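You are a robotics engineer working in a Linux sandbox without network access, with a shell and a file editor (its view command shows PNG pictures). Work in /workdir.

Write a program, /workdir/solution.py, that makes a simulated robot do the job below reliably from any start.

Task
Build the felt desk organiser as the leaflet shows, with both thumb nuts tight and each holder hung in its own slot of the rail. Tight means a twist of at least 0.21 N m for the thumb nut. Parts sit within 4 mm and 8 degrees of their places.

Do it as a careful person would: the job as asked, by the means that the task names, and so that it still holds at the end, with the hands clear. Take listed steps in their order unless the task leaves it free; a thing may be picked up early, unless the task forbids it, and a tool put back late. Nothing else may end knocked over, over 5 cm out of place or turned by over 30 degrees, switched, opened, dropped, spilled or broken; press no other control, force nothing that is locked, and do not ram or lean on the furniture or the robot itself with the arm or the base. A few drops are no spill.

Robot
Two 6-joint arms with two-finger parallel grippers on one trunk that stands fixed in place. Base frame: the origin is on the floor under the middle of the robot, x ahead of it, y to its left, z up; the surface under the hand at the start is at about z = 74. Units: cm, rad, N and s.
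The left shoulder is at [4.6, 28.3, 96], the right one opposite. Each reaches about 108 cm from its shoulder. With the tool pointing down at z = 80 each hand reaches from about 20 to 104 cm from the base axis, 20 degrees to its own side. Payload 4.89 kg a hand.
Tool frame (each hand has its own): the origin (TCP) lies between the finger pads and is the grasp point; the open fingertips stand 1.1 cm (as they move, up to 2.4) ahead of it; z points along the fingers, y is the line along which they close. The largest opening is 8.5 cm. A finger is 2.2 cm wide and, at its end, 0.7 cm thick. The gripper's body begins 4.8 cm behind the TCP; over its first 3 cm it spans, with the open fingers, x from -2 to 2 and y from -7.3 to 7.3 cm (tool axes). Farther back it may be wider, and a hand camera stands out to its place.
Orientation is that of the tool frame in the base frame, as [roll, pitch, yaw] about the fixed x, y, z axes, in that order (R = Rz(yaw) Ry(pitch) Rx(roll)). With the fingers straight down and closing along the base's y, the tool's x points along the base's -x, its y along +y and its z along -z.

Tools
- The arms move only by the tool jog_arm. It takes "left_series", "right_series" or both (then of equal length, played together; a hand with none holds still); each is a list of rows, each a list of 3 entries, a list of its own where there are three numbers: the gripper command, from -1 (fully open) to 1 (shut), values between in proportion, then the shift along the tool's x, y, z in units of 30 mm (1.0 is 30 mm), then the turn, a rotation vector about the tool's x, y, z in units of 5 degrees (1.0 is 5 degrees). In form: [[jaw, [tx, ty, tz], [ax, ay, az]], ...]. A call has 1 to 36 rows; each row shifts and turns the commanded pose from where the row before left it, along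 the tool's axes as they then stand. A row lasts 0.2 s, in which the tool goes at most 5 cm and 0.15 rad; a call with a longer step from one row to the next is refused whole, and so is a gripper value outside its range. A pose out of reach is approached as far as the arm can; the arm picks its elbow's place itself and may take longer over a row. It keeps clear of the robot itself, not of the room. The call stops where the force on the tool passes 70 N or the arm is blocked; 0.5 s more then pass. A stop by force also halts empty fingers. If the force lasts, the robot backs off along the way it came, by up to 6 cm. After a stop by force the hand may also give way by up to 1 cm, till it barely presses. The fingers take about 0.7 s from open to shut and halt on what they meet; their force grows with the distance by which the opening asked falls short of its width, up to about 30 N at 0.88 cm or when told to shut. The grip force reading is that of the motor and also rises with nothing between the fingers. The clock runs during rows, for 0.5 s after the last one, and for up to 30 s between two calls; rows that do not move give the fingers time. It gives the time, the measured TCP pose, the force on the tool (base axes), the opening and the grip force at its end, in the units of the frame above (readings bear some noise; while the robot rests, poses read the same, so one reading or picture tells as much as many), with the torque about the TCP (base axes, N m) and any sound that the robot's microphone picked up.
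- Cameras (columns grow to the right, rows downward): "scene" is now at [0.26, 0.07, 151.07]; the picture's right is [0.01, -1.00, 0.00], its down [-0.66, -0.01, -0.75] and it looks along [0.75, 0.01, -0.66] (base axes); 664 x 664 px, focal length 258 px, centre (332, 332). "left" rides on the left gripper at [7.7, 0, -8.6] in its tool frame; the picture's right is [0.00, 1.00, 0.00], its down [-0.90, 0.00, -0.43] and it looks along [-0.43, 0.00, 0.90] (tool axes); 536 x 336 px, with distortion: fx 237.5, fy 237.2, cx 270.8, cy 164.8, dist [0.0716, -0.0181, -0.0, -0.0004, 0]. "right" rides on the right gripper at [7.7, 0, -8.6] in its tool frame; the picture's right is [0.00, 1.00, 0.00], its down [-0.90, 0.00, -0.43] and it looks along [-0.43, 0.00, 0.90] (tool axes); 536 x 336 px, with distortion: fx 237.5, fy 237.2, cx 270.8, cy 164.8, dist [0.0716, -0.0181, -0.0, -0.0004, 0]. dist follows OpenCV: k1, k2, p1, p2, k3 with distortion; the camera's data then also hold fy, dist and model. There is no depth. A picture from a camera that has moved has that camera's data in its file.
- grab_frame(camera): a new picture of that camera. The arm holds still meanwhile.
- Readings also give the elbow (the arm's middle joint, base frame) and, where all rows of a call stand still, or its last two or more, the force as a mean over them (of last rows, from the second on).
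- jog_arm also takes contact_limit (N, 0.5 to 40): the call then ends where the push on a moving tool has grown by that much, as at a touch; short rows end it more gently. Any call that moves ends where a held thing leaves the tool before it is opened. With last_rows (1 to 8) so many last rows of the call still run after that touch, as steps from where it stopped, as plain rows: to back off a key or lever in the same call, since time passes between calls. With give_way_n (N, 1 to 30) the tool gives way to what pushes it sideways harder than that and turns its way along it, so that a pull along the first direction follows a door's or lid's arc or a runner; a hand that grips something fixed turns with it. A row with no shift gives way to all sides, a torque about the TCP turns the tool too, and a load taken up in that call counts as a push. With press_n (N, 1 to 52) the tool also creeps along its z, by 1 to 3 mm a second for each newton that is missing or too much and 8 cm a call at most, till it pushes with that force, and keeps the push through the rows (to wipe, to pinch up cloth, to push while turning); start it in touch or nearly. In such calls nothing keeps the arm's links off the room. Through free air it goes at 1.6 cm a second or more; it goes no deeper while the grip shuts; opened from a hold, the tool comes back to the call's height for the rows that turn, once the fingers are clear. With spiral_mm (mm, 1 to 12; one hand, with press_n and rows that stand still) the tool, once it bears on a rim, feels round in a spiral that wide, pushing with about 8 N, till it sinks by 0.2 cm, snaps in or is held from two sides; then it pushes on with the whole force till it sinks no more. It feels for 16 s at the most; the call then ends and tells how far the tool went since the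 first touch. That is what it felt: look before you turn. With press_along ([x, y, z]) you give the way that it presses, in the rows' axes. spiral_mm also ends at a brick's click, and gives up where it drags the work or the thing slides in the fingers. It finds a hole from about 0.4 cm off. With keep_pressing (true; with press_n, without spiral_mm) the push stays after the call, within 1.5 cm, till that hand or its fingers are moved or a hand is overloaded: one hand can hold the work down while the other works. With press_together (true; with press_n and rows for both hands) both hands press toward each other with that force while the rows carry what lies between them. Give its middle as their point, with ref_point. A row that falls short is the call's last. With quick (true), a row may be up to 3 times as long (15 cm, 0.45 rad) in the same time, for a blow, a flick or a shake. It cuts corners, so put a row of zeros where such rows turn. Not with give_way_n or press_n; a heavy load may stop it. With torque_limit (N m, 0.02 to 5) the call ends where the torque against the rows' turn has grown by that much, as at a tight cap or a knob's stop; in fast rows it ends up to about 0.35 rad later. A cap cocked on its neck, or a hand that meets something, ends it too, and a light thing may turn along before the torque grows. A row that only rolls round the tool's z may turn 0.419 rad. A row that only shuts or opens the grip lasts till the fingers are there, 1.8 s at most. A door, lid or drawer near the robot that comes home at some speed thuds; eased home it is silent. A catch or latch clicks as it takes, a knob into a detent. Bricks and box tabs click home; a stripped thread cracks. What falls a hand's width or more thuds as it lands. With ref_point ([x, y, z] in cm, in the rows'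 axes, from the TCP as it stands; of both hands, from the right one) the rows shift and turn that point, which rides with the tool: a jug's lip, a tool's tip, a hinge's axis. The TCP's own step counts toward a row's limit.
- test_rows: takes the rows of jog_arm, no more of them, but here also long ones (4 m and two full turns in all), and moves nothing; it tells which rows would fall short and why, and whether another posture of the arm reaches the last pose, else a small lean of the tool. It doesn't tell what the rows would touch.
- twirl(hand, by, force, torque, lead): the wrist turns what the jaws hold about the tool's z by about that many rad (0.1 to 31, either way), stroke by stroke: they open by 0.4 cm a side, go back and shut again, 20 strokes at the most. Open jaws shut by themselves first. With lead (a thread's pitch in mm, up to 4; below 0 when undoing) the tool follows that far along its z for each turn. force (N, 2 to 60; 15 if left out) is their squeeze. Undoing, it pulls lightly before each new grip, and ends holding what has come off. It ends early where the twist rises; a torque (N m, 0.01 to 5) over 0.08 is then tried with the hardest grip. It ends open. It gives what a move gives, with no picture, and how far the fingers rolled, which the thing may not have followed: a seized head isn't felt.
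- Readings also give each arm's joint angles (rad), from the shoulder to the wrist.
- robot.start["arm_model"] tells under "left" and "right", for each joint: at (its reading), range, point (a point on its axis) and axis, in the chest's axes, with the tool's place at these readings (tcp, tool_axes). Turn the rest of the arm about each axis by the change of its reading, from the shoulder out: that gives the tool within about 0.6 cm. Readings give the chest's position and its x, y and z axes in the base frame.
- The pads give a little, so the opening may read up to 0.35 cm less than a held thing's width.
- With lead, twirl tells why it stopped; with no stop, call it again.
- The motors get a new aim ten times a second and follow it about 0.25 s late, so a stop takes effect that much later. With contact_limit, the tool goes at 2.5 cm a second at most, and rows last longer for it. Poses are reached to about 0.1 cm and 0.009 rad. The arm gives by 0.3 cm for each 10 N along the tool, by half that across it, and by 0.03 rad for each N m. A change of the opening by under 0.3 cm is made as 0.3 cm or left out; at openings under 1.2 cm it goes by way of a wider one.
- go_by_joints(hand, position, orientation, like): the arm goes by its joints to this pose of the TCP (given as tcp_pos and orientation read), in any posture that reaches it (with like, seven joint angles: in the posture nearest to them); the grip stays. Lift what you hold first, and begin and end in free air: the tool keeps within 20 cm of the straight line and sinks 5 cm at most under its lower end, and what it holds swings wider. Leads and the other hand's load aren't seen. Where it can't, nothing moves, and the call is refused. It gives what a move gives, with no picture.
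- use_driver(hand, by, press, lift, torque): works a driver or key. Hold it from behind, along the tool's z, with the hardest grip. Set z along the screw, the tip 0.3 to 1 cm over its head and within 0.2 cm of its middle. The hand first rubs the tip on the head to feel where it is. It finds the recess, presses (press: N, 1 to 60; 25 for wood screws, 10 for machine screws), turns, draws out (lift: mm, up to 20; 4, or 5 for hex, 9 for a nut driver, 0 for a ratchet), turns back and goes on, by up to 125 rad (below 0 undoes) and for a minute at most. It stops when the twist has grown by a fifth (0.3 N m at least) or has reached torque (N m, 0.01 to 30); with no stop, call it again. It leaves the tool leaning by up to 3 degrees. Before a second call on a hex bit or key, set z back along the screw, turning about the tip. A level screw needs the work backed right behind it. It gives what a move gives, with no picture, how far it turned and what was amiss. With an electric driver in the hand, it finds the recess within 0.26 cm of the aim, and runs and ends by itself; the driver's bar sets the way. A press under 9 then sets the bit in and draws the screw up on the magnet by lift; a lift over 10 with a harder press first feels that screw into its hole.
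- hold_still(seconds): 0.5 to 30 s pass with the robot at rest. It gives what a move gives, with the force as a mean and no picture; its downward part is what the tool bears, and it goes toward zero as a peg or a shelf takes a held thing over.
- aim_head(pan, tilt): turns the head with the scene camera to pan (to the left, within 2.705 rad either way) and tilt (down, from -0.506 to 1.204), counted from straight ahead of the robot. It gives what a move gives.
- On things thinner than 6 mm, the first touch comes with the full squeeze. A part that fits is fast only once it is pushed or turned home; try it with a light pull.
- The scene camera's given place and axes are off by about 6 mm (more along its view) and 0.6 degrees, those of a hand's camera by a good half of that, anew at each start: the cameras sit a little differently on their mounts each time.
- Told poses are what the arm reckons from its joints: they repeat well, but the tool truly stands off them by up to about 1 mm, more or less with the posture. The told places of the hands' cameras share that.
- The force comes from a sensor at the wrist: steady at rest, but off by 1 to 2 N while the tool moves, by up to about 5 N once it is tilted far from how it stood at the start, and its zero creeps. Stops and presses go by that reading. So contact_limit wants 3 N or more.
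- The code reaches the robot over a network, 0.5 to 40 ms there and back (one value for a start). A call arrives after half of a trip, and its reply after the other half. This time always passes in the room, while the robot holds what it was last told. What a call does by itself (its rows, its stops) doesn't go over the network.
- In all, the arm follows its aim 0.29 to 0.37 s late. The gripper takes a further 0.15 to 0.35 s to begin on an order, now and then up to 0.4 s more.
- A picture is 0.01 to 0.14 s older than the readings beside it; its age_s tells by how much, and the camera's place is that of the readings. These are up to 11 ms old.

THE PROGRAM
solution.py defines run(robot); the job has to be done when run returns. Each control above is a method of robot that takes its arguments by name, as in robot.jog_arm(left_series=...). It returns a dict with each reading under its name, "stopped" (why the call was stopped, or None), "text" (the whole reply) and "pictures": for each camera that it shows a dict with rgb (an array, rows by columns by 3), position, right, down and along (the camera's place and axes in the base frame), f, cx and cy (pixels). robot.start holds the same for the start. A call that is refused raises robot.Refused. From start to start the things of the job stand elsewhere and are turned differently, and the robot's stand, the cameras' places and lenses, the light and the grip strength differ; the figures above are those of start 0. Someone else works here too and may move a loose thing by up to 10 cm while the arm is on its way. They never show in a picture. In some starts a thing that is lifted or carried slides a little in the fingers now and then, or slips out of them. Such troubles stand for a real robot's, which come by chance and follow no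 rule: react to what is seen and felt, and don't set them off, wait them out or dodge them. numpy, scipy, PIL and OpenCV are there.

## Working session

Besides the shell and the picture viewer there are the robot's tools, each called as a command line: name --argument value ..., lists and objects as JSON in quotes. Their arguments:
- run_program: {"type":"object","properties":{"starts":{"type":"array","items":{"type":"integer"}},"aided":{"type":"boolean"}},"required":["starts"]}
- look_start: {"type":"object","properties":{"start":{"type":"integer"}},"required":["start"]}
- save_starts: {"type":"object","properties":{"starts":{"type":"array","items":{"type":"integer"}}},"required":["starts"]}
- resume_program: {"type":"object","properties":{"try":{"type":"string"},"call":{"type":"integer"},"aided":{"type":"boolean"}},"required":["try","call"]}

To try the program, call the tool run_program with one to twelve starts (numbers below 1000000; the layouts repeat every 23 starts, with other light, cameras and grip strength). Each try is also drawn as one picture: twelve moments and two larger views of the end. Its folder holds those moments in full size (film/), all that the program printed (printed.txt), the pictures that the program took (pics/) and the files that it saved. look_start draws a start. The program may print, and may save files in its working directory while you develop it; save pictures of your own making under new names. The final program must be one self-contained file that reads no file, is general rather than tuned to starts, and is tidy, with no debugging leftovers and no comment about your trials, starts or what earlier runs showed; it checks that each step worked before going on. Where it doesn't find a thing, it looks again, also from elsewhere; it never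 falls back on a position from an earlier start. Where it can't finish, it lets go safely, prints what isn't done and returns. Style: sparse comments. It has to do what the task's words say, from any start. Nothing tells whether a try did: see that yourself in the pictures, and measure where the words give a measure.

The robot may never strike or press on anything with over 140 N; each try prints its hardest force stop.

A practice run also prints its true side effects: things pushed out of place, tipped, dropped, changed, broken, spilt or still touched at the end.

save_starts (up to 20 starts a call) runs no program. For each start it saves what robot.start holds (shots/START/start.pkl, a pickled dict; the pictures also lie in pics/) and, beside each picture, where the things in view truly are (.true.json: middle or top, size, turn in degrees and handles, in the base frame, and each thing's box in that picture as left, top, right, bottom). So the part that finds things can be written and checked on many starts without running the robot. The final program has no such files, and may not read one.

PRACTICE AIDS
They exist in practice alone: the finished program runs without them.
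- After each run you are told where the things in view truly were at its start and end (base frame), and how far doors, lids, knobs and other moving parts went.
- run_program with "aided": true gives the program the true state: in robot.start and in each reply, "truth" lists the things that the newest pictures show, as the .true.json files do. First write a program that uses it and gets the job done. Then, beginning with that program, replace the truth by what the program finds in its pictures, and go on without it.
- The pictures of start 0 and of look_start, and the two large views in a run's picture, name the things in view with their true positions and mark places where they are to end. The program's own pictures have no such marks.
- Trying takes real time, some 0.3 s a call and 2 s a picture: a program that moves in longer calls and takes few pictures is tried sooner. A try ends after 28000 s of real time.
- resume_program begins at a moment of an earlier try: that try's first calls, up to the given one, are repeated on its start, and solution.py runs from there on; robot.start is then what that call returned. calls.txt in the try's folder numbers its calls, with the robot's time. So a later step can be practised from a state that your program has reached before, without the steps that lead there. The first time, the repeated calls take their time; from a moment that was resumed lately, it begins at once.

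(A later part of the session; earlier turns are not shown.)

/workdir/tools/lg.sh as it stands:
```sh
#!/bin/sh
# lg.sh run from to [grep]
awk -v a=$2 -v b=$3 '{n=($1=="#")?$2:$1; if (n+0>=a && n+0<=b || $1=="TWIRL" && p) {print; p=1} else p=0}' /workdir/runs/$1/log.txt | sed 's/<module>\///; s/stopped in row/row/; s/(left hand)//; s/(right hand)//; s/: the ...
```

```bash
cd /workdir; f(){ echo "== $1"; tools/lg.sh $1 $2 $3 "${4:-.}" 2>/dev/null | grep -v TEST | sed 's/base moved[^e]*e[^e]*err/B err/' | cut -c1-220; }; f 035_start113 335 395 "^#|enter|seat|draw|jog"; grep -h "tell_ends" runs/035_*/log.txt; grep -h "confirm.*post" runs/035_start102/log.txt
```

```text
== 035_start113
# 337 refit narrow panel n2 seen [0.54,0.72] moved [-0.05,-0.01,-0.09] 0.1deg err[-0.09,0.02,-0.03] yaw-82.4/98.0 tilt0.3/0 B err[-0.2,-0.02,0.05] yaw-82.6/-82.0 tilt0.0/0 off [0.01,0.07,-0.03] 
# 337 plan top bar left mount cost 1.8 tool z[-0.0,0.0,-1.0] x[-1.0,0.0,0.0] at [-3.0,0.0,2.6]
# 343 refit top bar n1 seen [0.73] moved [0.03,-0.0,0.0] 0.0deg err[0.05,-0.04,0.0] yaw179.8/0.0 tilt0.0/0
# 346 refit top bar n1 seen [0.62] moved [0.0,0.0,0.0] 0.0deg err[0.05,-0.03,0.0] yaw179.8/0.0 tilt0.0/0
  348 t599 lift/draw_out l p[85.05,15.24,78.1] F[-0.1,0.4,-0.3] M[-0.05,-0.04,0.0] w2.21
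# 357 refit top bar n3 seen [0.59,0.79] moved [-0.05,-0.03,0.13] 0.2deg err[-0.11,-0.05,0.09] yaw-82.6/97.0 tilt0.5/0 B err[-0.14,-0.01,0.05] yaw-82.3/-82.0 tilt0.0/0 off [0.28,-0.04,3.19] 0.6
  359 t616 enter/feel l p[76.63,-2.13,95.9] F[-0.3,0.7,0.2] M[-0.07,-0.03,0.02] w2.21
  360 t617 enter/settle l p[76.67,-2.13,94.96] F[-0.3,0.5,0.3] M[-0.05,-0.02,0.01] w2.21
  361 t620 enter/lower l p[76.63,-2.2,93.88] F[0.1,0.0,0.1] M[0.02,0.02,0.03] w2.21
  362 t622 enter/feel l p[76.63,-2.2,93.88] F[0.1,0.4,0.1] M[-0.04,0.02,0.02] w2.21
  363 t625 insert/seat_down l p[76.66,-2.18,92.81] F[0.2,0.7,0.4] M[-0.07,0.03,0.02] w2.21
# 367 refit top bar n2 seen [0.55,0.68] moved [0.0,-0.04,-0.13] 0.3deg err[-0.0,0.01,-0.03] yaw-82.5/97.0 tilt0.3/0 B err[-0.35,-0.39,0.05] yaw-82.5/-82.0 tilt0.0/0 off [-0.32,0.25,-0.03] 0.3
# 371 refit top bar n2 seen [0.53,0.75] moved [-0.02,0.0,-0.04] 0.2deg err[-0.02,0.01,-0.07] yaw-82.6/97.0 tilt0.4/0 B err[-0.34,-0.4,0.05] yaw-82.6/-82.0 tilt0.0/0 off [-0.34,0.23,-0.07] 0.4
# 371 PRINT the top bar is not yet in its place
# 371 plan top bar right mount cost 2.1 tool z[0.01,0.0,-1.0] x[-0.13,0.99,-0.0] at [0.0,0.0,3.1]
# 377 refit top bar n1 seen [0.79] moved [-0.04,-0.13,0.03] 0.4deg err[-0.06,-0.12,-0.05] yaw-82.7/97.0 tilt0.0/0
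# 380 refit top bar n1 seen [0.72] moved [0.02,0.0,0.0] 0.0deg err[-0.05,-0.12,-0.04] yaw-82.7/97.0 tilt0.0/0
  382 t651 insert/seat_down r p[76.94,-5.37,93.34] F[1.6,-0.2,0.1] M[0.04,0.03,0.0] w2.21
# 387 refit top bar n2 seen [0.67,0.79] moved [-0.09,0.25,0.11] 0.3deg err[-0.14,0.08,0.13] yaw-82.3/98.0 tilt0.2/0 B err[-0.1,-0.03,0.05] yaw-82.0/-82.0 tilt0.0/0 off [-0.07,-0.16,0.13] 0.4
# 391 refit top bar n2 seen [0.66,0.78] moved [0.01,0.03,-0.01] 0.1deg err[-0.12,0.11,0.12] yaw-82.4/98.0 tilt0.3/0 B err[-0.11,0.0,0.05] yaw-82.1/-82.0 tilt0.0/0 off [-0.07,-0.14,0.12] 0.4
# 391 plan first nut left mount cost 2.9 tool z[-0.0,0.0,-1.0] x[-0.86,0.52,0.0] at [0.0,0.0,2.8]
# 173 tell_ends 1 [0.73, 0.5] kept  err[0.0, 0.06, 0.16] yaw-85.4/-86.0 tilt0.0/0
# 252 tell_ends 1 [0.79, 0.57] kept  err[-0.1, 0.0, 0.1] yaw-89.9/-90.0 tilt0.0/0
# 170 confirm first post 0.59 leaning False at [89.7, -31.2, 83.6] merit 0.59 err[-0.0, -0.04, 0.16] yaw-85.3/-86.0 tilt0.0/0
# 247 confirm second post 0.63 leaning False at [76.4, -2.1, 82.6] merit 0.63 err[-0.04, 0.07, 0.1] yaw-89.9/-90.0 tilt0.0/0
```

```bash
cd /workdir; ls; ls dev dev/src; wc -l dev/src/*; ls runs | tail -15
```

```text
__pycache__
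dev
pics
runs
shots
solution.py
start0
tools
view
dev:
a1.txt
a2.txt
anyrest.py
ba.py
build.sh
col.py
data.py
dbg.sh
dv.py
ed.py
expl.py
f1.txt
f2.txt
fake.py
fall.sh
kin.py
lib0.py
m1.py
m2.py
meas.py
mem.py
nb.py
nb1.pkl
nb2.pkl
paths.py
probe.py
probe2.py
probe3.py
real
real.py
rec.py
reg.py
sol.py
src
src_1630
src_1800
st.py
survey_old.py
t1.py
t2.py
t3.py
t4.py
t5.py
t6.py
t7.py
t8.py
t9.py
ts.py
tsurvey.py
v.py
why.py
x_bar.py
x_close.py
x_probe.py
x_sag.py
x_sag2.py
z_debug.py

dev/src:
a_geometry.py
b_parts.py
c_vision.py
d_motion.py
e_looking.py
f_handling.py
g_building.py
   181 dev/src/a_geometry.py
   278 dev/src/b_parts.py
   529 dev/src/c_vision.py
   296 dev/src/d_motion.py
   255 dev/src/e_looking.py
   301 dev/src/f_handling.py
   466 dev/src/g_building.py
  2306 total
032_start88
032_start89
032_start91
033_start69
034_start54
035_start101
035_start102
035_start103
035_start105
035_start107
035_start108
035_start113
035_start94
035_start98
035_start99
```

```bash
cd /workdir; cat dev/src/e_looking.py
```

```text
# Looking

OVERVIEW = [(62, 5, 113, 10, 10), (80, 2, 113, 0, 12), (82, 28, 112, -15, 3), (86, 30, 112, -135, 4),
            (84, 36, 110, -85, 8), (62, 30, 113, -5, 8)]
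UNSEEN = fixture_shape([(58, 135, -90, 70, TABLE, TABLE + 20)])
IN_FINGERS = np.array([0.4, 0.06, 0.4, 0.006, 0.04, 0.006])
SETTLED = np.array([0.3, 0.3, 0.001, 1e-4, 1e-4, 0.01])
PUSHED = np.array([0.6, 0.6, 0.001, 1e-4, 1e-4, 0.015])
PLAUSIBLE = 0.33


def insight(cameras, edge_sets, blockers):
    """How well each camera pose would tell where the edge sets are, relative to each other."""
    doubt = np.zeros((len(cameras), 3, 3))
    for edges in edge_sets:
        edges = edges[::1 + len(edges) // 150]
        for i, T in enumerate(cameras):
            rays = edges[:, :3] - T[:3, 3]
            x, y, z = (rays @ T[:3, :3]).T
            ok = (z > 5) & (abs(x) < z) & (y > -0.62 * z) & (y < np.where(abs(x) < 0.2 * z, 0.4, 0.1) * z)
            if ok.any():
                ok[ok] = ~blockers.hide(edges[ok, :3], T[:3, 3])
            across = np.cross(edges[ok, 3:6], unit(rays[ok]))
            distance = norm(rays[ok], axis=1).mean() if ok.any() else 99
            doubt[i] += (EYE + 12 * inv(across.T @ across + 0.01 * EYE)) * distance ** 2
    way = unit(edge_sets[0][:, :3].mean(0) - cameras[:, :3, 3])
    return inv(doubt + 3e4 * way[:, :, None] * way[:, None])


class Lookout(Workbench):
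    """Finds the things and keeps their poses up to date."""

    def shoot(self, arm):
        picture = self.robot.grab_frame(camera=arm.name)["pictures"][arm.name]
        return Shot(picture, arm.camera, hand_solids(arm.width)[:-1].at(arm.T) + self.other(arm).solids(loaded=False))

    def look_from(self, arm, T, insist=True):
        """A list with the shot from a tool pose, empty if the arm cannot get there."""
        if arm.asked < 8 and (arm.links(arm.T) + hand_solids(8.5).at(arm.T)).gap(self.obstacles(arm)) > 1:
            self.jaws(arm, 8.5)
        try:
            self.travel(arm, T, insist)
        except NoWay:
            return []
        return [self.shoot(arm)]

    def viewpoints(self, arm, target, distances, keep_out):
        """The free tool poses from which the arm's camera looks at a point."""
        heading, dip, distance, roll = np.array(list(product(range(0, 360, 15), (10, 22, 35, 50, 65, 82), distances,
                                                             (0, 180)))).T
        R = about(Z, heading) @ about(Y, dip - 64.5) @ DOWN @ CAMERA[:3, :3] @ about(Z, roll)
        tools = pose(target - R[:, :, 2] * distance[:, None], R @ about(X, -9)) @ inv(CAMERA)
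        stretch, roll, ok = arm.posture(tools)
        tools = tools[ok & (stretch < REACH - 1) & (abs(roll) < 2.7) & (tools[:, 2, 2] < -0.3)]
        return tools[(arm.links(tools) + hand_solids(8.5).at(tools)).gap(self.obstacles(arm) + keep_out) > 2.2]

    def look_around(self, arm, edge_sets, count, distances, keep_out=NOTHING, height_weight=0.6):
        """Shots by one arm from the places that together show the edge sets best."""
        tools = self.viewpoints(arm, edge_sets[0][:, :3].mean(0), distances, keep_out)
        gain = insight(tools @ CAMERA, edge_sets, solids_of(self.things()) + self.other(arm).solids(loaded=False))
        gain *= np.exp(RNG.normal(size=(len(gain), 1, 1)) * 0.3 * min(self.misses, 2))
        shots, known = [], 1e-5 * EYE
        for _ in range(count + 5):
            if len(shots) == count or not len(tools):
                break
            distance, angle = apart(tools, arm.T)
            to_come = 2e-4 * (count - len(shots) > 1) * EYE
            doubt = np.einsum("nii,i->n", inv(known + gain + to_come), (1, 1, height_weight))
            best = np.argmin(doubt * (1 + distance / 250 + angle / 500))
            shot = self.look_from(arm, tools[best], False)
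            shots, known = shots + shot, known + gain[best] * len(shot)
            distance, angle = apart(tools, tools[best])
            fresh = (distance > 7) | (angle > 90) & (not shot)
            tools, gain = tools[fresh], gain[fresh]
        return shots

    def close_ups(self, edges, count=2, distances=(19, 26)):
        """Shots of some edges by the free arm that is nearest to them, or else by the other."""
        shots = []
        for arm in sorted(self.free_arms(), key=lambda a: norm(a.shoulder - edges[:, :3].mean(0))):
            if len(shots) < count:
                self.make_room(arm)
                shots += self.look_around(arm, [edges], count - len(shots), distances, self.haze())
        return shots

    def overview(self):
        shots = []
        for arm in self.free_arms():
            self.make_room(arm)
            for x, y, z, heading, tilt in OVERVIEW:
                R = about(Z, heading * arm.side) @ about(Y, -tilt) @ DOWN
                shots += self.look_from(arm, arm.pulled_in(pose((x, arm.side * (y + 4) - 4, z) - R @ CAMERA[:3, 3], R)))
        return shots

    def others(self, *but):
        return solids_of(self.things(*but))

    def calibrate(self, shots):
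        found = [part for part in self.parts.values() if not part.lost]
        doubts = [doubt_of(part) + (0, 0, 0.5 * (7 < part.shape.radius < 16), 0, 0, 0) for part in found]
        adjust(found, doubts, shots, solids_of(self.fixtures), (5, 4, 3, 2, 2), True, True)

    def survey(self):
        """Finds every part, the fixtures and the bare places of the table."""
        self.fixtures = [Thing("unseen", UNSEEN, pose())]
        shots = self.overview()
        space = Space(shots)
        self.table = space.table
        self.fixtures = [Thing("leaflet", LEAFLET, T) for T in space.leaflets()]
        plain = [p for p in self.parts.values() if p is self.base or p.shape.colour in HUES]
        for group in (plain, [p for p in self.parts.values() if p not in plain]):
            for part in group:
                value, part.T = search(part.shape, space, self.things())
                part.lost = value < 0.2
            self.calibrate(shots)
            for part in group:
                if not part.lost:
                    part.T = polish(part.shape, [part.T], shots, self.others(part))[1]
            self.calibrate(shots)
            space.project()
        for part in self.parts.values():
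            part.shots = [] if part.lost else best_shots(part, shots)
            if part.lost or merit(part, part.shots, self.others(part)) < SURE and self.confirm(part) < 0.45:
                with suppress(Lost):
                    self.locate(part, shots)
        self.note_fixtures(space)

    def note_fixtures(self, space):
        """Adds the holders that the posts and panels stand in, and whatever else is not bare table."""
        first, second, panel = (self.parts[name] for name in ("first post", "second post", "narrow panel"))
        if all(not post.lost and post.lowest() > TABLE + 1 for post in (first, second)):
            a, b = first.T[:2, 3], second.T[:2, 3]
            T = pose((*(a + b) / 2, TABLE), rot(np.arctan2(*(b - a)[::-1]) * Z))
            self.fixtures.append(Thing("peg holder", PEG_HOLDER, T))
        if not panel.lost and panel.lowest() > TABLE + 0.3:
            T = pose((*panel.centre()[:2], TABLE), rot(np.arctan2(*panel.T[1::-1, 0]) * Z))
            self.fixtures.append(Thing("slotted holder", SLOTTED_HOLDER, T))
        known = np.zeros(self.table.shape, np.uint8)
        for corners in solids_of(self.things()).corners():
            cv2.fillConvexPoly(known, cv2.convexHull(np.int32((corners[:, 1::-1] - CORNER[1::-1]) / CELL + 0.5)), 1)
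        seen = space.seen.reshape(CELLS)[..., 0] > 2
        odd = (space.ground("wood") < 0.2) & seen & ~np.bool_(cv2.dilate(known, np.ones((11, 11))))
        odd = cv2.morphologyEx(odd * cv2.erode(self.table, np.ones((7, 7))), cv2.MORPH_OPEN, np.ones((3, 3)))
        for outline in cv2.findContours(odd, cv2.RETR_EXTERNAL, cv2.CHAIN_APPROX_SIMPLE)[0]:
            middle, (a, b), angle = cv2.minAreaRect(np.float32(outline[..., ::-1] * CELL + CORNER[:2]))
            if middle[0] < 104:
                shape = fixture_shape([(-a / 2 - 0.3, a / 2 + 0.3, -b / 2 - 0.3, b / 2 + 0.3, 0, 2.5)])
                self.fixtures.append(Thing("stranger", shape, pose((*middle, TABLE), about(Z, angle))))
        self.bare = cv2.distanceTransform(np.uint8(self.table * seen), cv2.DIST_L2, 5) * CELL

    def confirm(self, part, leaning=False):
        """Looks closely at where the part is thought to be, and gives the merit of its pose."""
        shots = self.close_ups(part.edges(), 2, (19, 26) if part.shape.radius < 10 else (24, 31))
        if not shots:
            return 0.0
        part.shots = shots + part.shots
        part.move(polish(part.shape, [part.T], best_shots(part, part.shots, 4) + shots, self.others(part), leaning)[1])
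        return merit(part, shots, self.others(part))

    def strays(self, part, shots):
        """The other loose parts whose colour the shots miss where they are believed to be."""
        loose = [t for t in self.things(part) if t.shape.colour in HUES and not self.holder(t)]
        found = [(t, colour_marks(t, shots, self.others(t))) for t in loose]
        return [t for t, marks in found if len(marks) > 25 and marks.mean() < 0.22]

    def tell_ends(self, post):
        """A post's ends differ only in the hole and in the groove's mouth, so they are looked at end on."""
        shots, blockers = [], self.others(post)
        for end in carry(post.T, np.outer((0, POST_TOP - PLATE), Z)):
            views = []
            for arm in self.free_arms():
                for tool in self.viewpoints(arm, end, (15, 19, 24), self.haze()):
                    eye = place(tool, CAMERA[:3, 3])
                    facing = unit(eye - end) @ unit(end - post.centre())
                    if facing > 0.5 and not blockers.hide(end[None], eye, 0.5)[0]:
                        views.append((facing / norm(eye - end), arm, tool))
            for _, arm, tool in sorted(views, key=lambda view: -view[0])[:12:2]:
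                self.make_room(arm)
                shot = self.look_from(arm, tool, False)
                shots += shot
                if shot:
                    break
        if shots:
            ways = [post.copy_at(T) for T in post.T @ POST.turned([EYE, about(X, 180)])]
            fits = [track(way, self.spread(way), shots, blockers) for way in ways]
            post.T, post.shots = max(fits, key=lambda fit: fit[0])[2], shots

    def locate(self, part, shots=()):
        """Looks for a part around its last place, then over the whole table. Its fall may have moved others."""
        shots, tried, best = list(shots), [], (0.0, part.T)
        for wide, enough in ((False, 0.45), (True, 0.42), (True, 0.37)):
            if wide:
                shots = shots[-14:] + self.overview()
            elif not shots:
                around = ring(*part.centre()[:2], TABLE + 2, 9, 40)
                shots = self.close_ups(np.vstack([around, line(around[0, :3], around[0, :3] + 3 * Z)]), 4, (32,))
            for stray in self.strays(part, shots):
                stray.lost = True
            space = Space(shots, self.table)
            for leaning in (False, True):
                value, T = search(part.shape, space, self.things(part), leaning) if best[0] < SURE else (0, None)
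                if value > PLAUSIBLE and is_new(part.shape, T, tried, 0.5, 8):
                    tried.append(T)
                    part.move(T)
                    part.lost, part.shots = False, best_shots(part, shots)
                    best = max(best, (self.confirm(part, leaning), part.T, part.shots), key=lambda found: found[0])
            part.lost = best[0] < enough
            if not part.lost:
                part.move(best[1])
                part.shots = best[2]
                if part.shape is POST:
                    self.tell_ends(part)
                return
        part.searches += 1
        raise Lost(part, "was not found")

    def spread(self, part):
        """The likely errors of a part's pose: it slides between the pads that hold it, or else keeps its place."""
        arm = self.holder(part)
        if not arm:
            return np.diag(np.minimum(doubt_of(part), (0.15, 0.15, 0.06, *[0.1 / max(part.shape.radius, 5)] * 3)))
        R = arm.T[:3, :3]
        spread = block_diag(R, R)
        spread[:3, 3:] = np.cross(R.T, part.centre() - place(arm.T, 1.5 * Z)).T
        return spread * IN_FINGERS

    def follow(self, thing, spread, shots):
        """Moves the thing's pose to where the shots show it, near its last place; tells whether they do."""
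        weight, seen, T = track(thing, spread, shots, self.others(thing))
        if seen < 0.45 and len(shots) > 1:
            farther = track(thing, 3 * spread, shots, self.others(thing))
            if farther[0] > weight + 3 and farther[1] > seen + 0.05:
                _, seen, T = farther
        if seen > PLAUSIBLE:
            thing.move(T)
        return seen > PLAUSIBLE

    def refit(self, part, shots, with_base=False, doubt=None):
        """Corrects the pose of a part that is about where it is believed to be; tells whether it was seen."""
        arm, base, before = self.holder(part), self.base, self.base.T
        if with_base and not self.follow(base, np.diag(PUSHED), shots):
            raise Lost(base, "is not where it was")
        if not arm:
            part.move(base.T @ inv(before) @ part.T)
        spread = self.spread(part) if doubt is None else np.diag(doubt)
        if not self.follow(part, spread, shots):
            return False
        if with_base:
            adjust([part, base], [spread @ spread.T, SETTLED], shots, self.others(part, base), (3, 2, 1.5, 1.5),
                   shake=True, careful=True)
        if arm:
            arm.hold = inv(arm.T) @ part.T
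        return True
```

```bash
cd /workdir; cat dev/src/f_handling.py
```

```text
# Handling

NEVER, BACK, SPARE = np.inf, 5.0, 0.8
MEETING = np.array([66.0, 0.0, 100.0])
LEANS = pose(R=about(X, np.array([0, -9, 9])))


def strain(arm, tools):
    stretch, roll, ok = arm.posture(tools)
    cost = 2.5 * (1 + tools[..., 2, 2]) + 1.5 * ramp(stretch, REACH - 3, REACH) + ramp(abs(roll), 2.5, 2.97)
    for T in arm.shunned:
        alike = ramp(dot(tools[..., :3, :3], T[:3, :3]).sum(-1), 2.6, 3)
        cost += 4 * alike * (norm(tools[..., :3, 3] - T[:3, 3], axis=-1) < 11)
    return np.where(ok & (tools[..., 2, 2] < 0.3), cost, NEVER)


def effort(arm, grasps, way, obstacles, cost=0.0, lean=LEANS[0]):
    """For each grasp, how awkward it is to take the part along a way and to reach or leave it at the way's end."""
    tools = way[:, None] @ grasps.T @ lean
    tools = np.concatenate([tools, tools[-1:] @ pose(-BACK * Z)])
    cost = cost + strain(arm, tools).max(0)
    which = np.flatnonzero(cost < NEVER)
    if len(which):
        low = grasps.hands(which, SPARE).at(tools[-2, which]).lowest() < TABLE + 0.1
        cost[which[low]], which = NEVER, which[~low]
    if len(which):
        hands = grasps.hands(which, SPARE).at(tools[:, which])
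        gap = np.minimum(hands.gap(obstacles, 1.0), arm.links(tools[:, which]).gap(obstacles + TOP, 2.0) - 1).min(0)
        cost[which] += np.where(gap > -0.3, 2.5 * ramp(gap, 1.0, 0.1) ** 2 + 24 * ramp(gap, 0.15, -0.3), NEVER)
    return cost


def lowered(T, height=3.0):
    return pose(np.outer((height, 0), Z)) @ T


def fetching(arms, part, obstacles):
    """The effort to pick a part up, by lean, arm and grasp. A small part lines itself up with a leaning hand."""
    leans = zip((0, 8, 8), LEANS[:3 if part.shape.radius < 7 else 1])
    return np.array([[effort(arm, part.shape.grasps, lowered(part.T), obstacles, fee, lean) for arm in arms]
                     for fee, lean in leans])


class Plan:
    """Finds how to get a part to one of some goals: at once, by setting it down, or from hand to hand."""

    def __init__(self, bench, part, ways, allowed=None, keep_out=None, at_once=False):
        self.bench, self.part, self.arms, self.ways = bench, part, bench.arms, ways
        self.obstacles, grasps, holder = bench.others(part), part.shape.grasps, bench.holder(part)
        if holder:
            grasps = Grasps([(grasps.T, grasps.width, grasps.poor), (inv(holder.hold)[None], [holder.span], [0.0])])
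            self.start = np.full((2, len(grasps.T)), NEVER)
            self.start[self.arms.index(holder), -1] = 0
        else:
            efforts = fetching(self.arms, part, self.obstacles)
            self.start, self.leans = efforts.min(0), dict(zip(self.arms, efforts.argmin(0)))
        self.grasps, self.keep_out = grasps, keep_out
        barred = np.where(allowed(grasps.T), 0, NEVER) if allowed else 0
        self.ends = np.array([[effort(arm, grasps, way, keep_out or self.obstacles, barred) for way in ways]
                              or [np.zeros(len(grasps.T))] for arm in self.arms])
        self.holding = np.tile(grasps.poor, (2, 1))
        if holder:
            self.holding[self.arms.index(bench.other(holder)), -1] = NEVER
        self.cost, self.step = self.best_step(keep_out is not None, at_once)

    def best_step(self, must_rest, at_once):
        """The cost of the best plan and its first step: arm, grasp, what to do, and where."""
        finish = self.ends.min(1) + self.holding
        total = self.start + finish
        a, g = np.unravel_index(total.argmin(), total.shape)
        best = NEVER if must_rest else total[a, g], (self.arms[a], g, "mount", self.ends[a, :, g].argmin())
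        if at_once or best[0] < 8.5 or self.start.min() == NEVER:
            return best
        best = min(best, self.by_table(finish, must_rest), key=lambda option: option[0])
        if best[0] > 14 and not must_rest:
            best = min(best, self.by_hand(finish), key=lambda option: option[0])
        return best

    def detour(self, spots):
        """The hazard of carrying the part to each spot and from there to its goal."""
        stops = [self.part.centre(), spots + 3 * Z] + [place(way[0], self.part.shape.middle) for way in self.ways[:1]]
        paths = [np.linspace(a, b, 9, axis=1) for a, b in zip(stops, stops[1:])]
        return sum(self.bench.hazard(self.part, path) for path in paths)

    def resting_places(self):
        shape, bench = self.part.shape, self.bench
        spots = np.c_[np.mgrid[63:92:1.5, -50:46:1.5].reshape(2, -1).T, np.full(20 * 64, TABLE)]
        crowd = self.obstacles + self.keep_out if self.keep_out else self.obstacles
        space = Solids.boxes([(0, 0, 0, 0, 0, 12)]).at(pose(spots)).gap(crowd, 9.0)
        space = np.minimum(space, bench.room(spots))
        worth = space - 0.4 * self.detour(spots) - 30 * ramp(space, min(shape.radius, 3) + 1.5, 2)
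        left, right = (arm.posture(pose(spots + 5 * Z, DOWN))[0] < REACH - 3 for arm in self.arms)
        places, turns = [], about(Z, np.arange(0, 360, 30 if shape.radius < 10 else 15))
        for zone in (left & right, left, right) * 2 + (left & right,):
            spot = spots[np.where(zone, worth, -NEVER).argmax()]
            worth[norm(spots - spot, axis=1) < 8] = -NEVER
            places.append(pose(spot, turns)[:, None] @ shape.stands)
        kinds = np.tile(np.arange(len(shape.stands)), sum(map(len, places)))
        places = np.concatenate(places).reshape(-1, 4, 4)
        ok = (shape.solids.at(places).gap(crowd) > 1.5) & (bench.room(carry(places, shape.corners)).min(1) > 1.5)
        return places[ok], kinds[ok]

    def by_table(self, finish, must_rest):
        places, kinds = self.resting_places()
        if not len(places):
            return NEVER, None
        grasps, shape = self.grasps, self.part.shape
        above = grasps.hands(slice(None), SPARE).at(shape.stands[:, None] @ grasps.T).lowest() > 0.1
        j, g = np.nonzero(above[kinds])
        at = np.full((2, len(places), len(grasps.T)), NEVER, np.float32)
        at[:, j, g] = [strain(arm, places[j] @ grasps.T[g]) for arm in self.arms]
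        fee = 3 + 0.3 * (place(places, shape.weight_at)[:, 2] - TABLE) + 0.1 * self.detour(places[:, :3, 3])
        crowd = self.obstacles + self.keep_out if must_rest else self.obstacles
        checked = set()
        while len(checked) < 500:
            stages, onward = [], finish
            for _ in range(3):
                later = fee + (at + onward[:, None]).min((0, 2))
                stages.append((onward, later))
                onward = np.minimum(finish, self.holding + (at + later[:, None]).min(1))
            via = at + later[:, None]
            total = self.start + self.holding + via.min(1)
            a, g = np.unravel_index(total.argmin(), total.shape)
            if total[a, g] == NEVER:
                break
            chain = [via[a, :, g].argmin()]
            for (onward, _), (_, later) in zip(stages[::-1], stages[-2::-1]):
                b, h = np.unravel_index((at[:, chain[-1]] + onward).argmin(), onward.shape)
                if onward[b, h] < finish[b, h]:
                    chain.append((at[b, :, h] + later).argmin())
            if checked.issuperset(chain):
                return total[a, g], (self.arms[a], g, "set down", places[chain[0]])
            for j in set(chain) - checked:
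                at[:, j] = [effort(arm, grasps, lowered(places[j]), crowd) for arm in self.arms]
                checked.add(j)
        return NEVER, None

    def by_hand(self, finish):
        grasps, shape, best = self.grasps, self.part.shape, (NEVER, None)
        R = Rotation.random(500, random_state=RNG).as_matrix()
        meetings = pose(MEETING - R @ shape.middle, R)
        for a, (giver, taker) in enumerate((self.arms, self.arms[::-1])):
            before, after = self.start[a] + self.holding[a], finish[1 - a]
            gs, hs = (i[cost[i] < NEVER] for cost in (before, after)
                      for i in [np.argsort(cost + RNG.uniform(0, 1.5, len(cost)))[:70]])
            if not len(gs) or not len(hs):
                continue
            hands = grasps.hands(hs, SPARE).at(grasps.T[hs] @ pose(np.outer((0, -2.5, -BACK), Z))[:, None])
            gaps = np.array([hands.gap(hand_solids(grasps.width[g], SPARE).at(grasps.T[g]), 1.0).min(0) for g in gs])
            pairs = before[gs, None] + after[hs] + np.where(gaps > 0.2, 2.5 * ramp(gaps, 1.0, 0.2), NEVER)
            give, take = meetings[:, None] @ grasps.T[gs], meetings[:, None] @ grasps.T[hs]
            total = 4 + pairs + 0.5 * (strain(giver, give)[:, :, None] + strain(taker, take)[:, None])
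            for index in np.argsort(total, axis=None)[:3000:6]:
                m, g, h = np.unravel_index(index, total.shape)
                if total[m, g, h] >= best[0]:
                    break
                busy = giver.links(give[m, g]) + hand_solids(grasps.width[gs[g]]).at(give[m, g])
                tools = take[m, h] @ pose(np.outer((0, -10), Z))
                reaching = taker.links(tools) + hand_solids(8.5)[-3:].at(tools)
                room = self.obstacles + TOP
                if strain(taker, tools).max() < NEVER and min(reaching.gap(busy + room).min(), busy.gap(room)) > 2:
                    best = total[m, g, h], (giver, gs[g], "hand over", (meetings[m], hs[h]))
        return best


class Handler(Lookout):
    """Takes, sets down and hands over parts."""

    def settle(self, arm, goal, within, point=(0, 0, 0)):
        """Creeps on till a point in the tool's frame is where the goal has it."""
        for _ in range(3):
            distance, angle = apart(arm.T, goal, point)
            if distance < within and angle < 6 * within:
                return
            stopped = self.glide(arm, goal, 0.6, contact_limit=8)
            if stopped:
                raise Trouble(f"the {arm.name} hand met something: {stopped}")

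    def take(self, arm, part, grasp, width):
        giver = self.holder(part)
        self.make_room(arm)
        obstacles, around = self.obstacles(arm), self.others(part) + self.other(arm).solids(loaded=False)
        tools = part.T @ grasp @ pose(np.outer((10, 8, 6.5, BACK), -Z))
        gaps = (arm.links(tools) + hand_solids(width, SPARE).at(tools)).gap(obstacles)
        self.travel(arm, tools[np.argmax(arm.posture(tools)[2] * np.minimum(gaps, 1.0))])
        way = straight(arm.T, part.T @ grasp)
        hands = {spare: hand_solids(width + spare).at(way) for spare in (3, 2, 1.4, SPARE)}
        gaps = {spare: min(h.gap(around).min(), h.lowest().min() - TABLE + 0.45, 0.5) for spare, h in hands.items()}
        self.jaws(arm, width + max(gaps, key=gaps.get))
        self.inspect(arm, part)
        self.glide(arm, part.T @ grasp @ pose(-min(BACK, apart(arm.T, part.T @ grasp)[0]) * Z))
        stopped = self.glide(arm, part.T @ grasp, 0.6, contact_limit=6)
        before = part.T
        if stopped or self.is_missing(part, self.shoot(arm)) or apart(before, part.T, part.shape.middle)[0] > 0.7:
            self.miss(arm, part, "was not where the fingers came down")
        self.settle(arm, part.T @ grasp, 0.12)
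        arm.free_load = arm.load
        self.jaws(arm, width - 0.85)
        if not width - 0.45 < arm.width < width + 0.25:
            self.jaws(arm, width + SPARE)
            self.miss(arm, part, "was not gripped as planned")
        if giver:
            self.let_go(giver)
        arm.grip(part, grasp, width)

    def miss(self, arm, part, how):
        arm.shunned.append(arm.T)
        self.back_off(arm)
        raise Trouble(f"the {part.name} {how}") if self.holder(part) else Lost(part, how)

    def is_missing(self, part, shot):
        """Whether a shot fails to show the part, though nothing should hide it."""
        return not self.refit(part, [shot]) and support(part, [shot], self.others(part))[1] > 12

    def inspect(self, arm, part):
        """Checks from just above the part that it and its neighbours are there, and lie as believed."""
        shot = self.shoot(arm)
        if self.is_missing(part, shot) and not self.holder(part):
            raise Lost(part, "is not where it was")
        for stray in self.strays(part, [shot]):
            raise Lost(stray, "is not where it was")
        if part.shots:
            shots, others = best_shots(part, part.shots, 4) + [shot, shot], self.others(part)
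            doubt = doubt_of(part)
            value, T = polish(part.shape, [part.T], shots, others, doubt is FREE)
            believed = best_fit(part.shape, [part.T], shots, others)[0][0]
            if is_new(part.shape, T, [part.T], 1.5, 20) and value > believed + 0.01:
                part.T, part.shots = T, part.shots + [shot]
                raise Trouble(f"the {part.name} lies another way round")

    def back_off(self, arm):
        goal = arm.T @ pose(-BACK * Z)
        self.glide(arm, goal if arm.posture(goal)[2] else arm.pulled_in(goal), 1.0)

    def let_go(self, arm):
        arm.release()
        self.jaws(arm, arm.span + SPARE)
        self.back_off(arm)

    def lift(self, arm):
        """Draws the held part clear of its surroundings, straight up if that is free."""
        obstacles, heights = self.obstacles(arm), np.arange(0, 24, 0.5)
        aside = about(Z, np.arange(0, 360, 30)) @ X
        best = None
        for way in [Z, -arm.T[:3, 2], *unit(aside + Z), *unit(aside + 0.2 * Z)]:
            path = pose(np.outer(heights, way)) @ arm.T
            gaps = np.where(arm.posture(path)[2], arm.solids(path).gap(obstacles), -NEVER)
            end = np.argmax((gaps > 1.2) | (np.roll(gaps, -1) == -NEVER))
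            if end == 0 and gaps[0] > 1.2:
                return
            worth = min(gaps[:end + 1].min() - min(gaps[0], 0) + 0.3, 0) + min(gaps[end] - 0.3, 0)
            if best is None or worth > best[0]:
                best = worth, path[end]
        self.draw_out(arm, best[1])

    def draw_out(self, arm, goal):
        """Pulls gently at the held part; one that sticks is put back and let go, lest it take something along."""
        start, part = arm.T, arm.part
        if self.glide(arm, goal, 0.6, contact_limit=9):
            self.glide(arm, start, 0.6, contact_limit=12)
            self.let_go(arm)
            arm.shunned.append(start)
            raise Lost(part, "did not come free")

    def set_down(self, arm, T):
        part = arm.part
        self.travel(arm, pose(2 * Z) @ T @ inv(arm.hold))
        self.refit(part, [self.shoot(arm)])
        self.glide(arm, pose(0.6 * Z) @ T @ inv(arm.hold), 0.6, contact_limit=4)
        self.glide(arm, pose(-0.3 * Z) @ T @ inv(arm.hold), 0.12, contact_limit=4)
        part.T = at_height(part.shape, levelled(part.shape, part.T)[0], 0)
        self.let_go(arm)
        if self.is_missing(part, self.shoot(arm)):
            raise Lost(part, "did not stay as it was set down")

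    def put_aside(self, arm):
        """Sets the held part down anywhere, to be looked for afresh."""
        part = arm.part
        self.advance(Plan(self, part, [], keep_out=NOTHING))
        part.lost = True

    def advance(self, plan):
        """Does the plan's first step, short of mounting; returns the arm if the part is now ready for that."""
        if plan.cost == NEVER:
            raise NoWay(f"no way to handle the {plan.part.name}")
        (arm, g, action, where), part, grasps = plan.step, plan.part, plan.grasps
        if not arm.part:
            self.take(arm, part, grasps.T[g] @ LEANS[plan.leans[arm][g]], grasps.width[g])
            arm.hold = inv(grasps.T[g])
        if action == "mount":
            return arm
        self.lift(arm)
        if action == "set down":
            self.set_down(arm, where)
        else:
            self.withdraw(self.other(arm))
            self.travel(arm, where[0] @ inv(arm.hold))
            self.take(self.other(arm), part, grasps.T[where[1]], grasps.width[where[1]])
        return None
```

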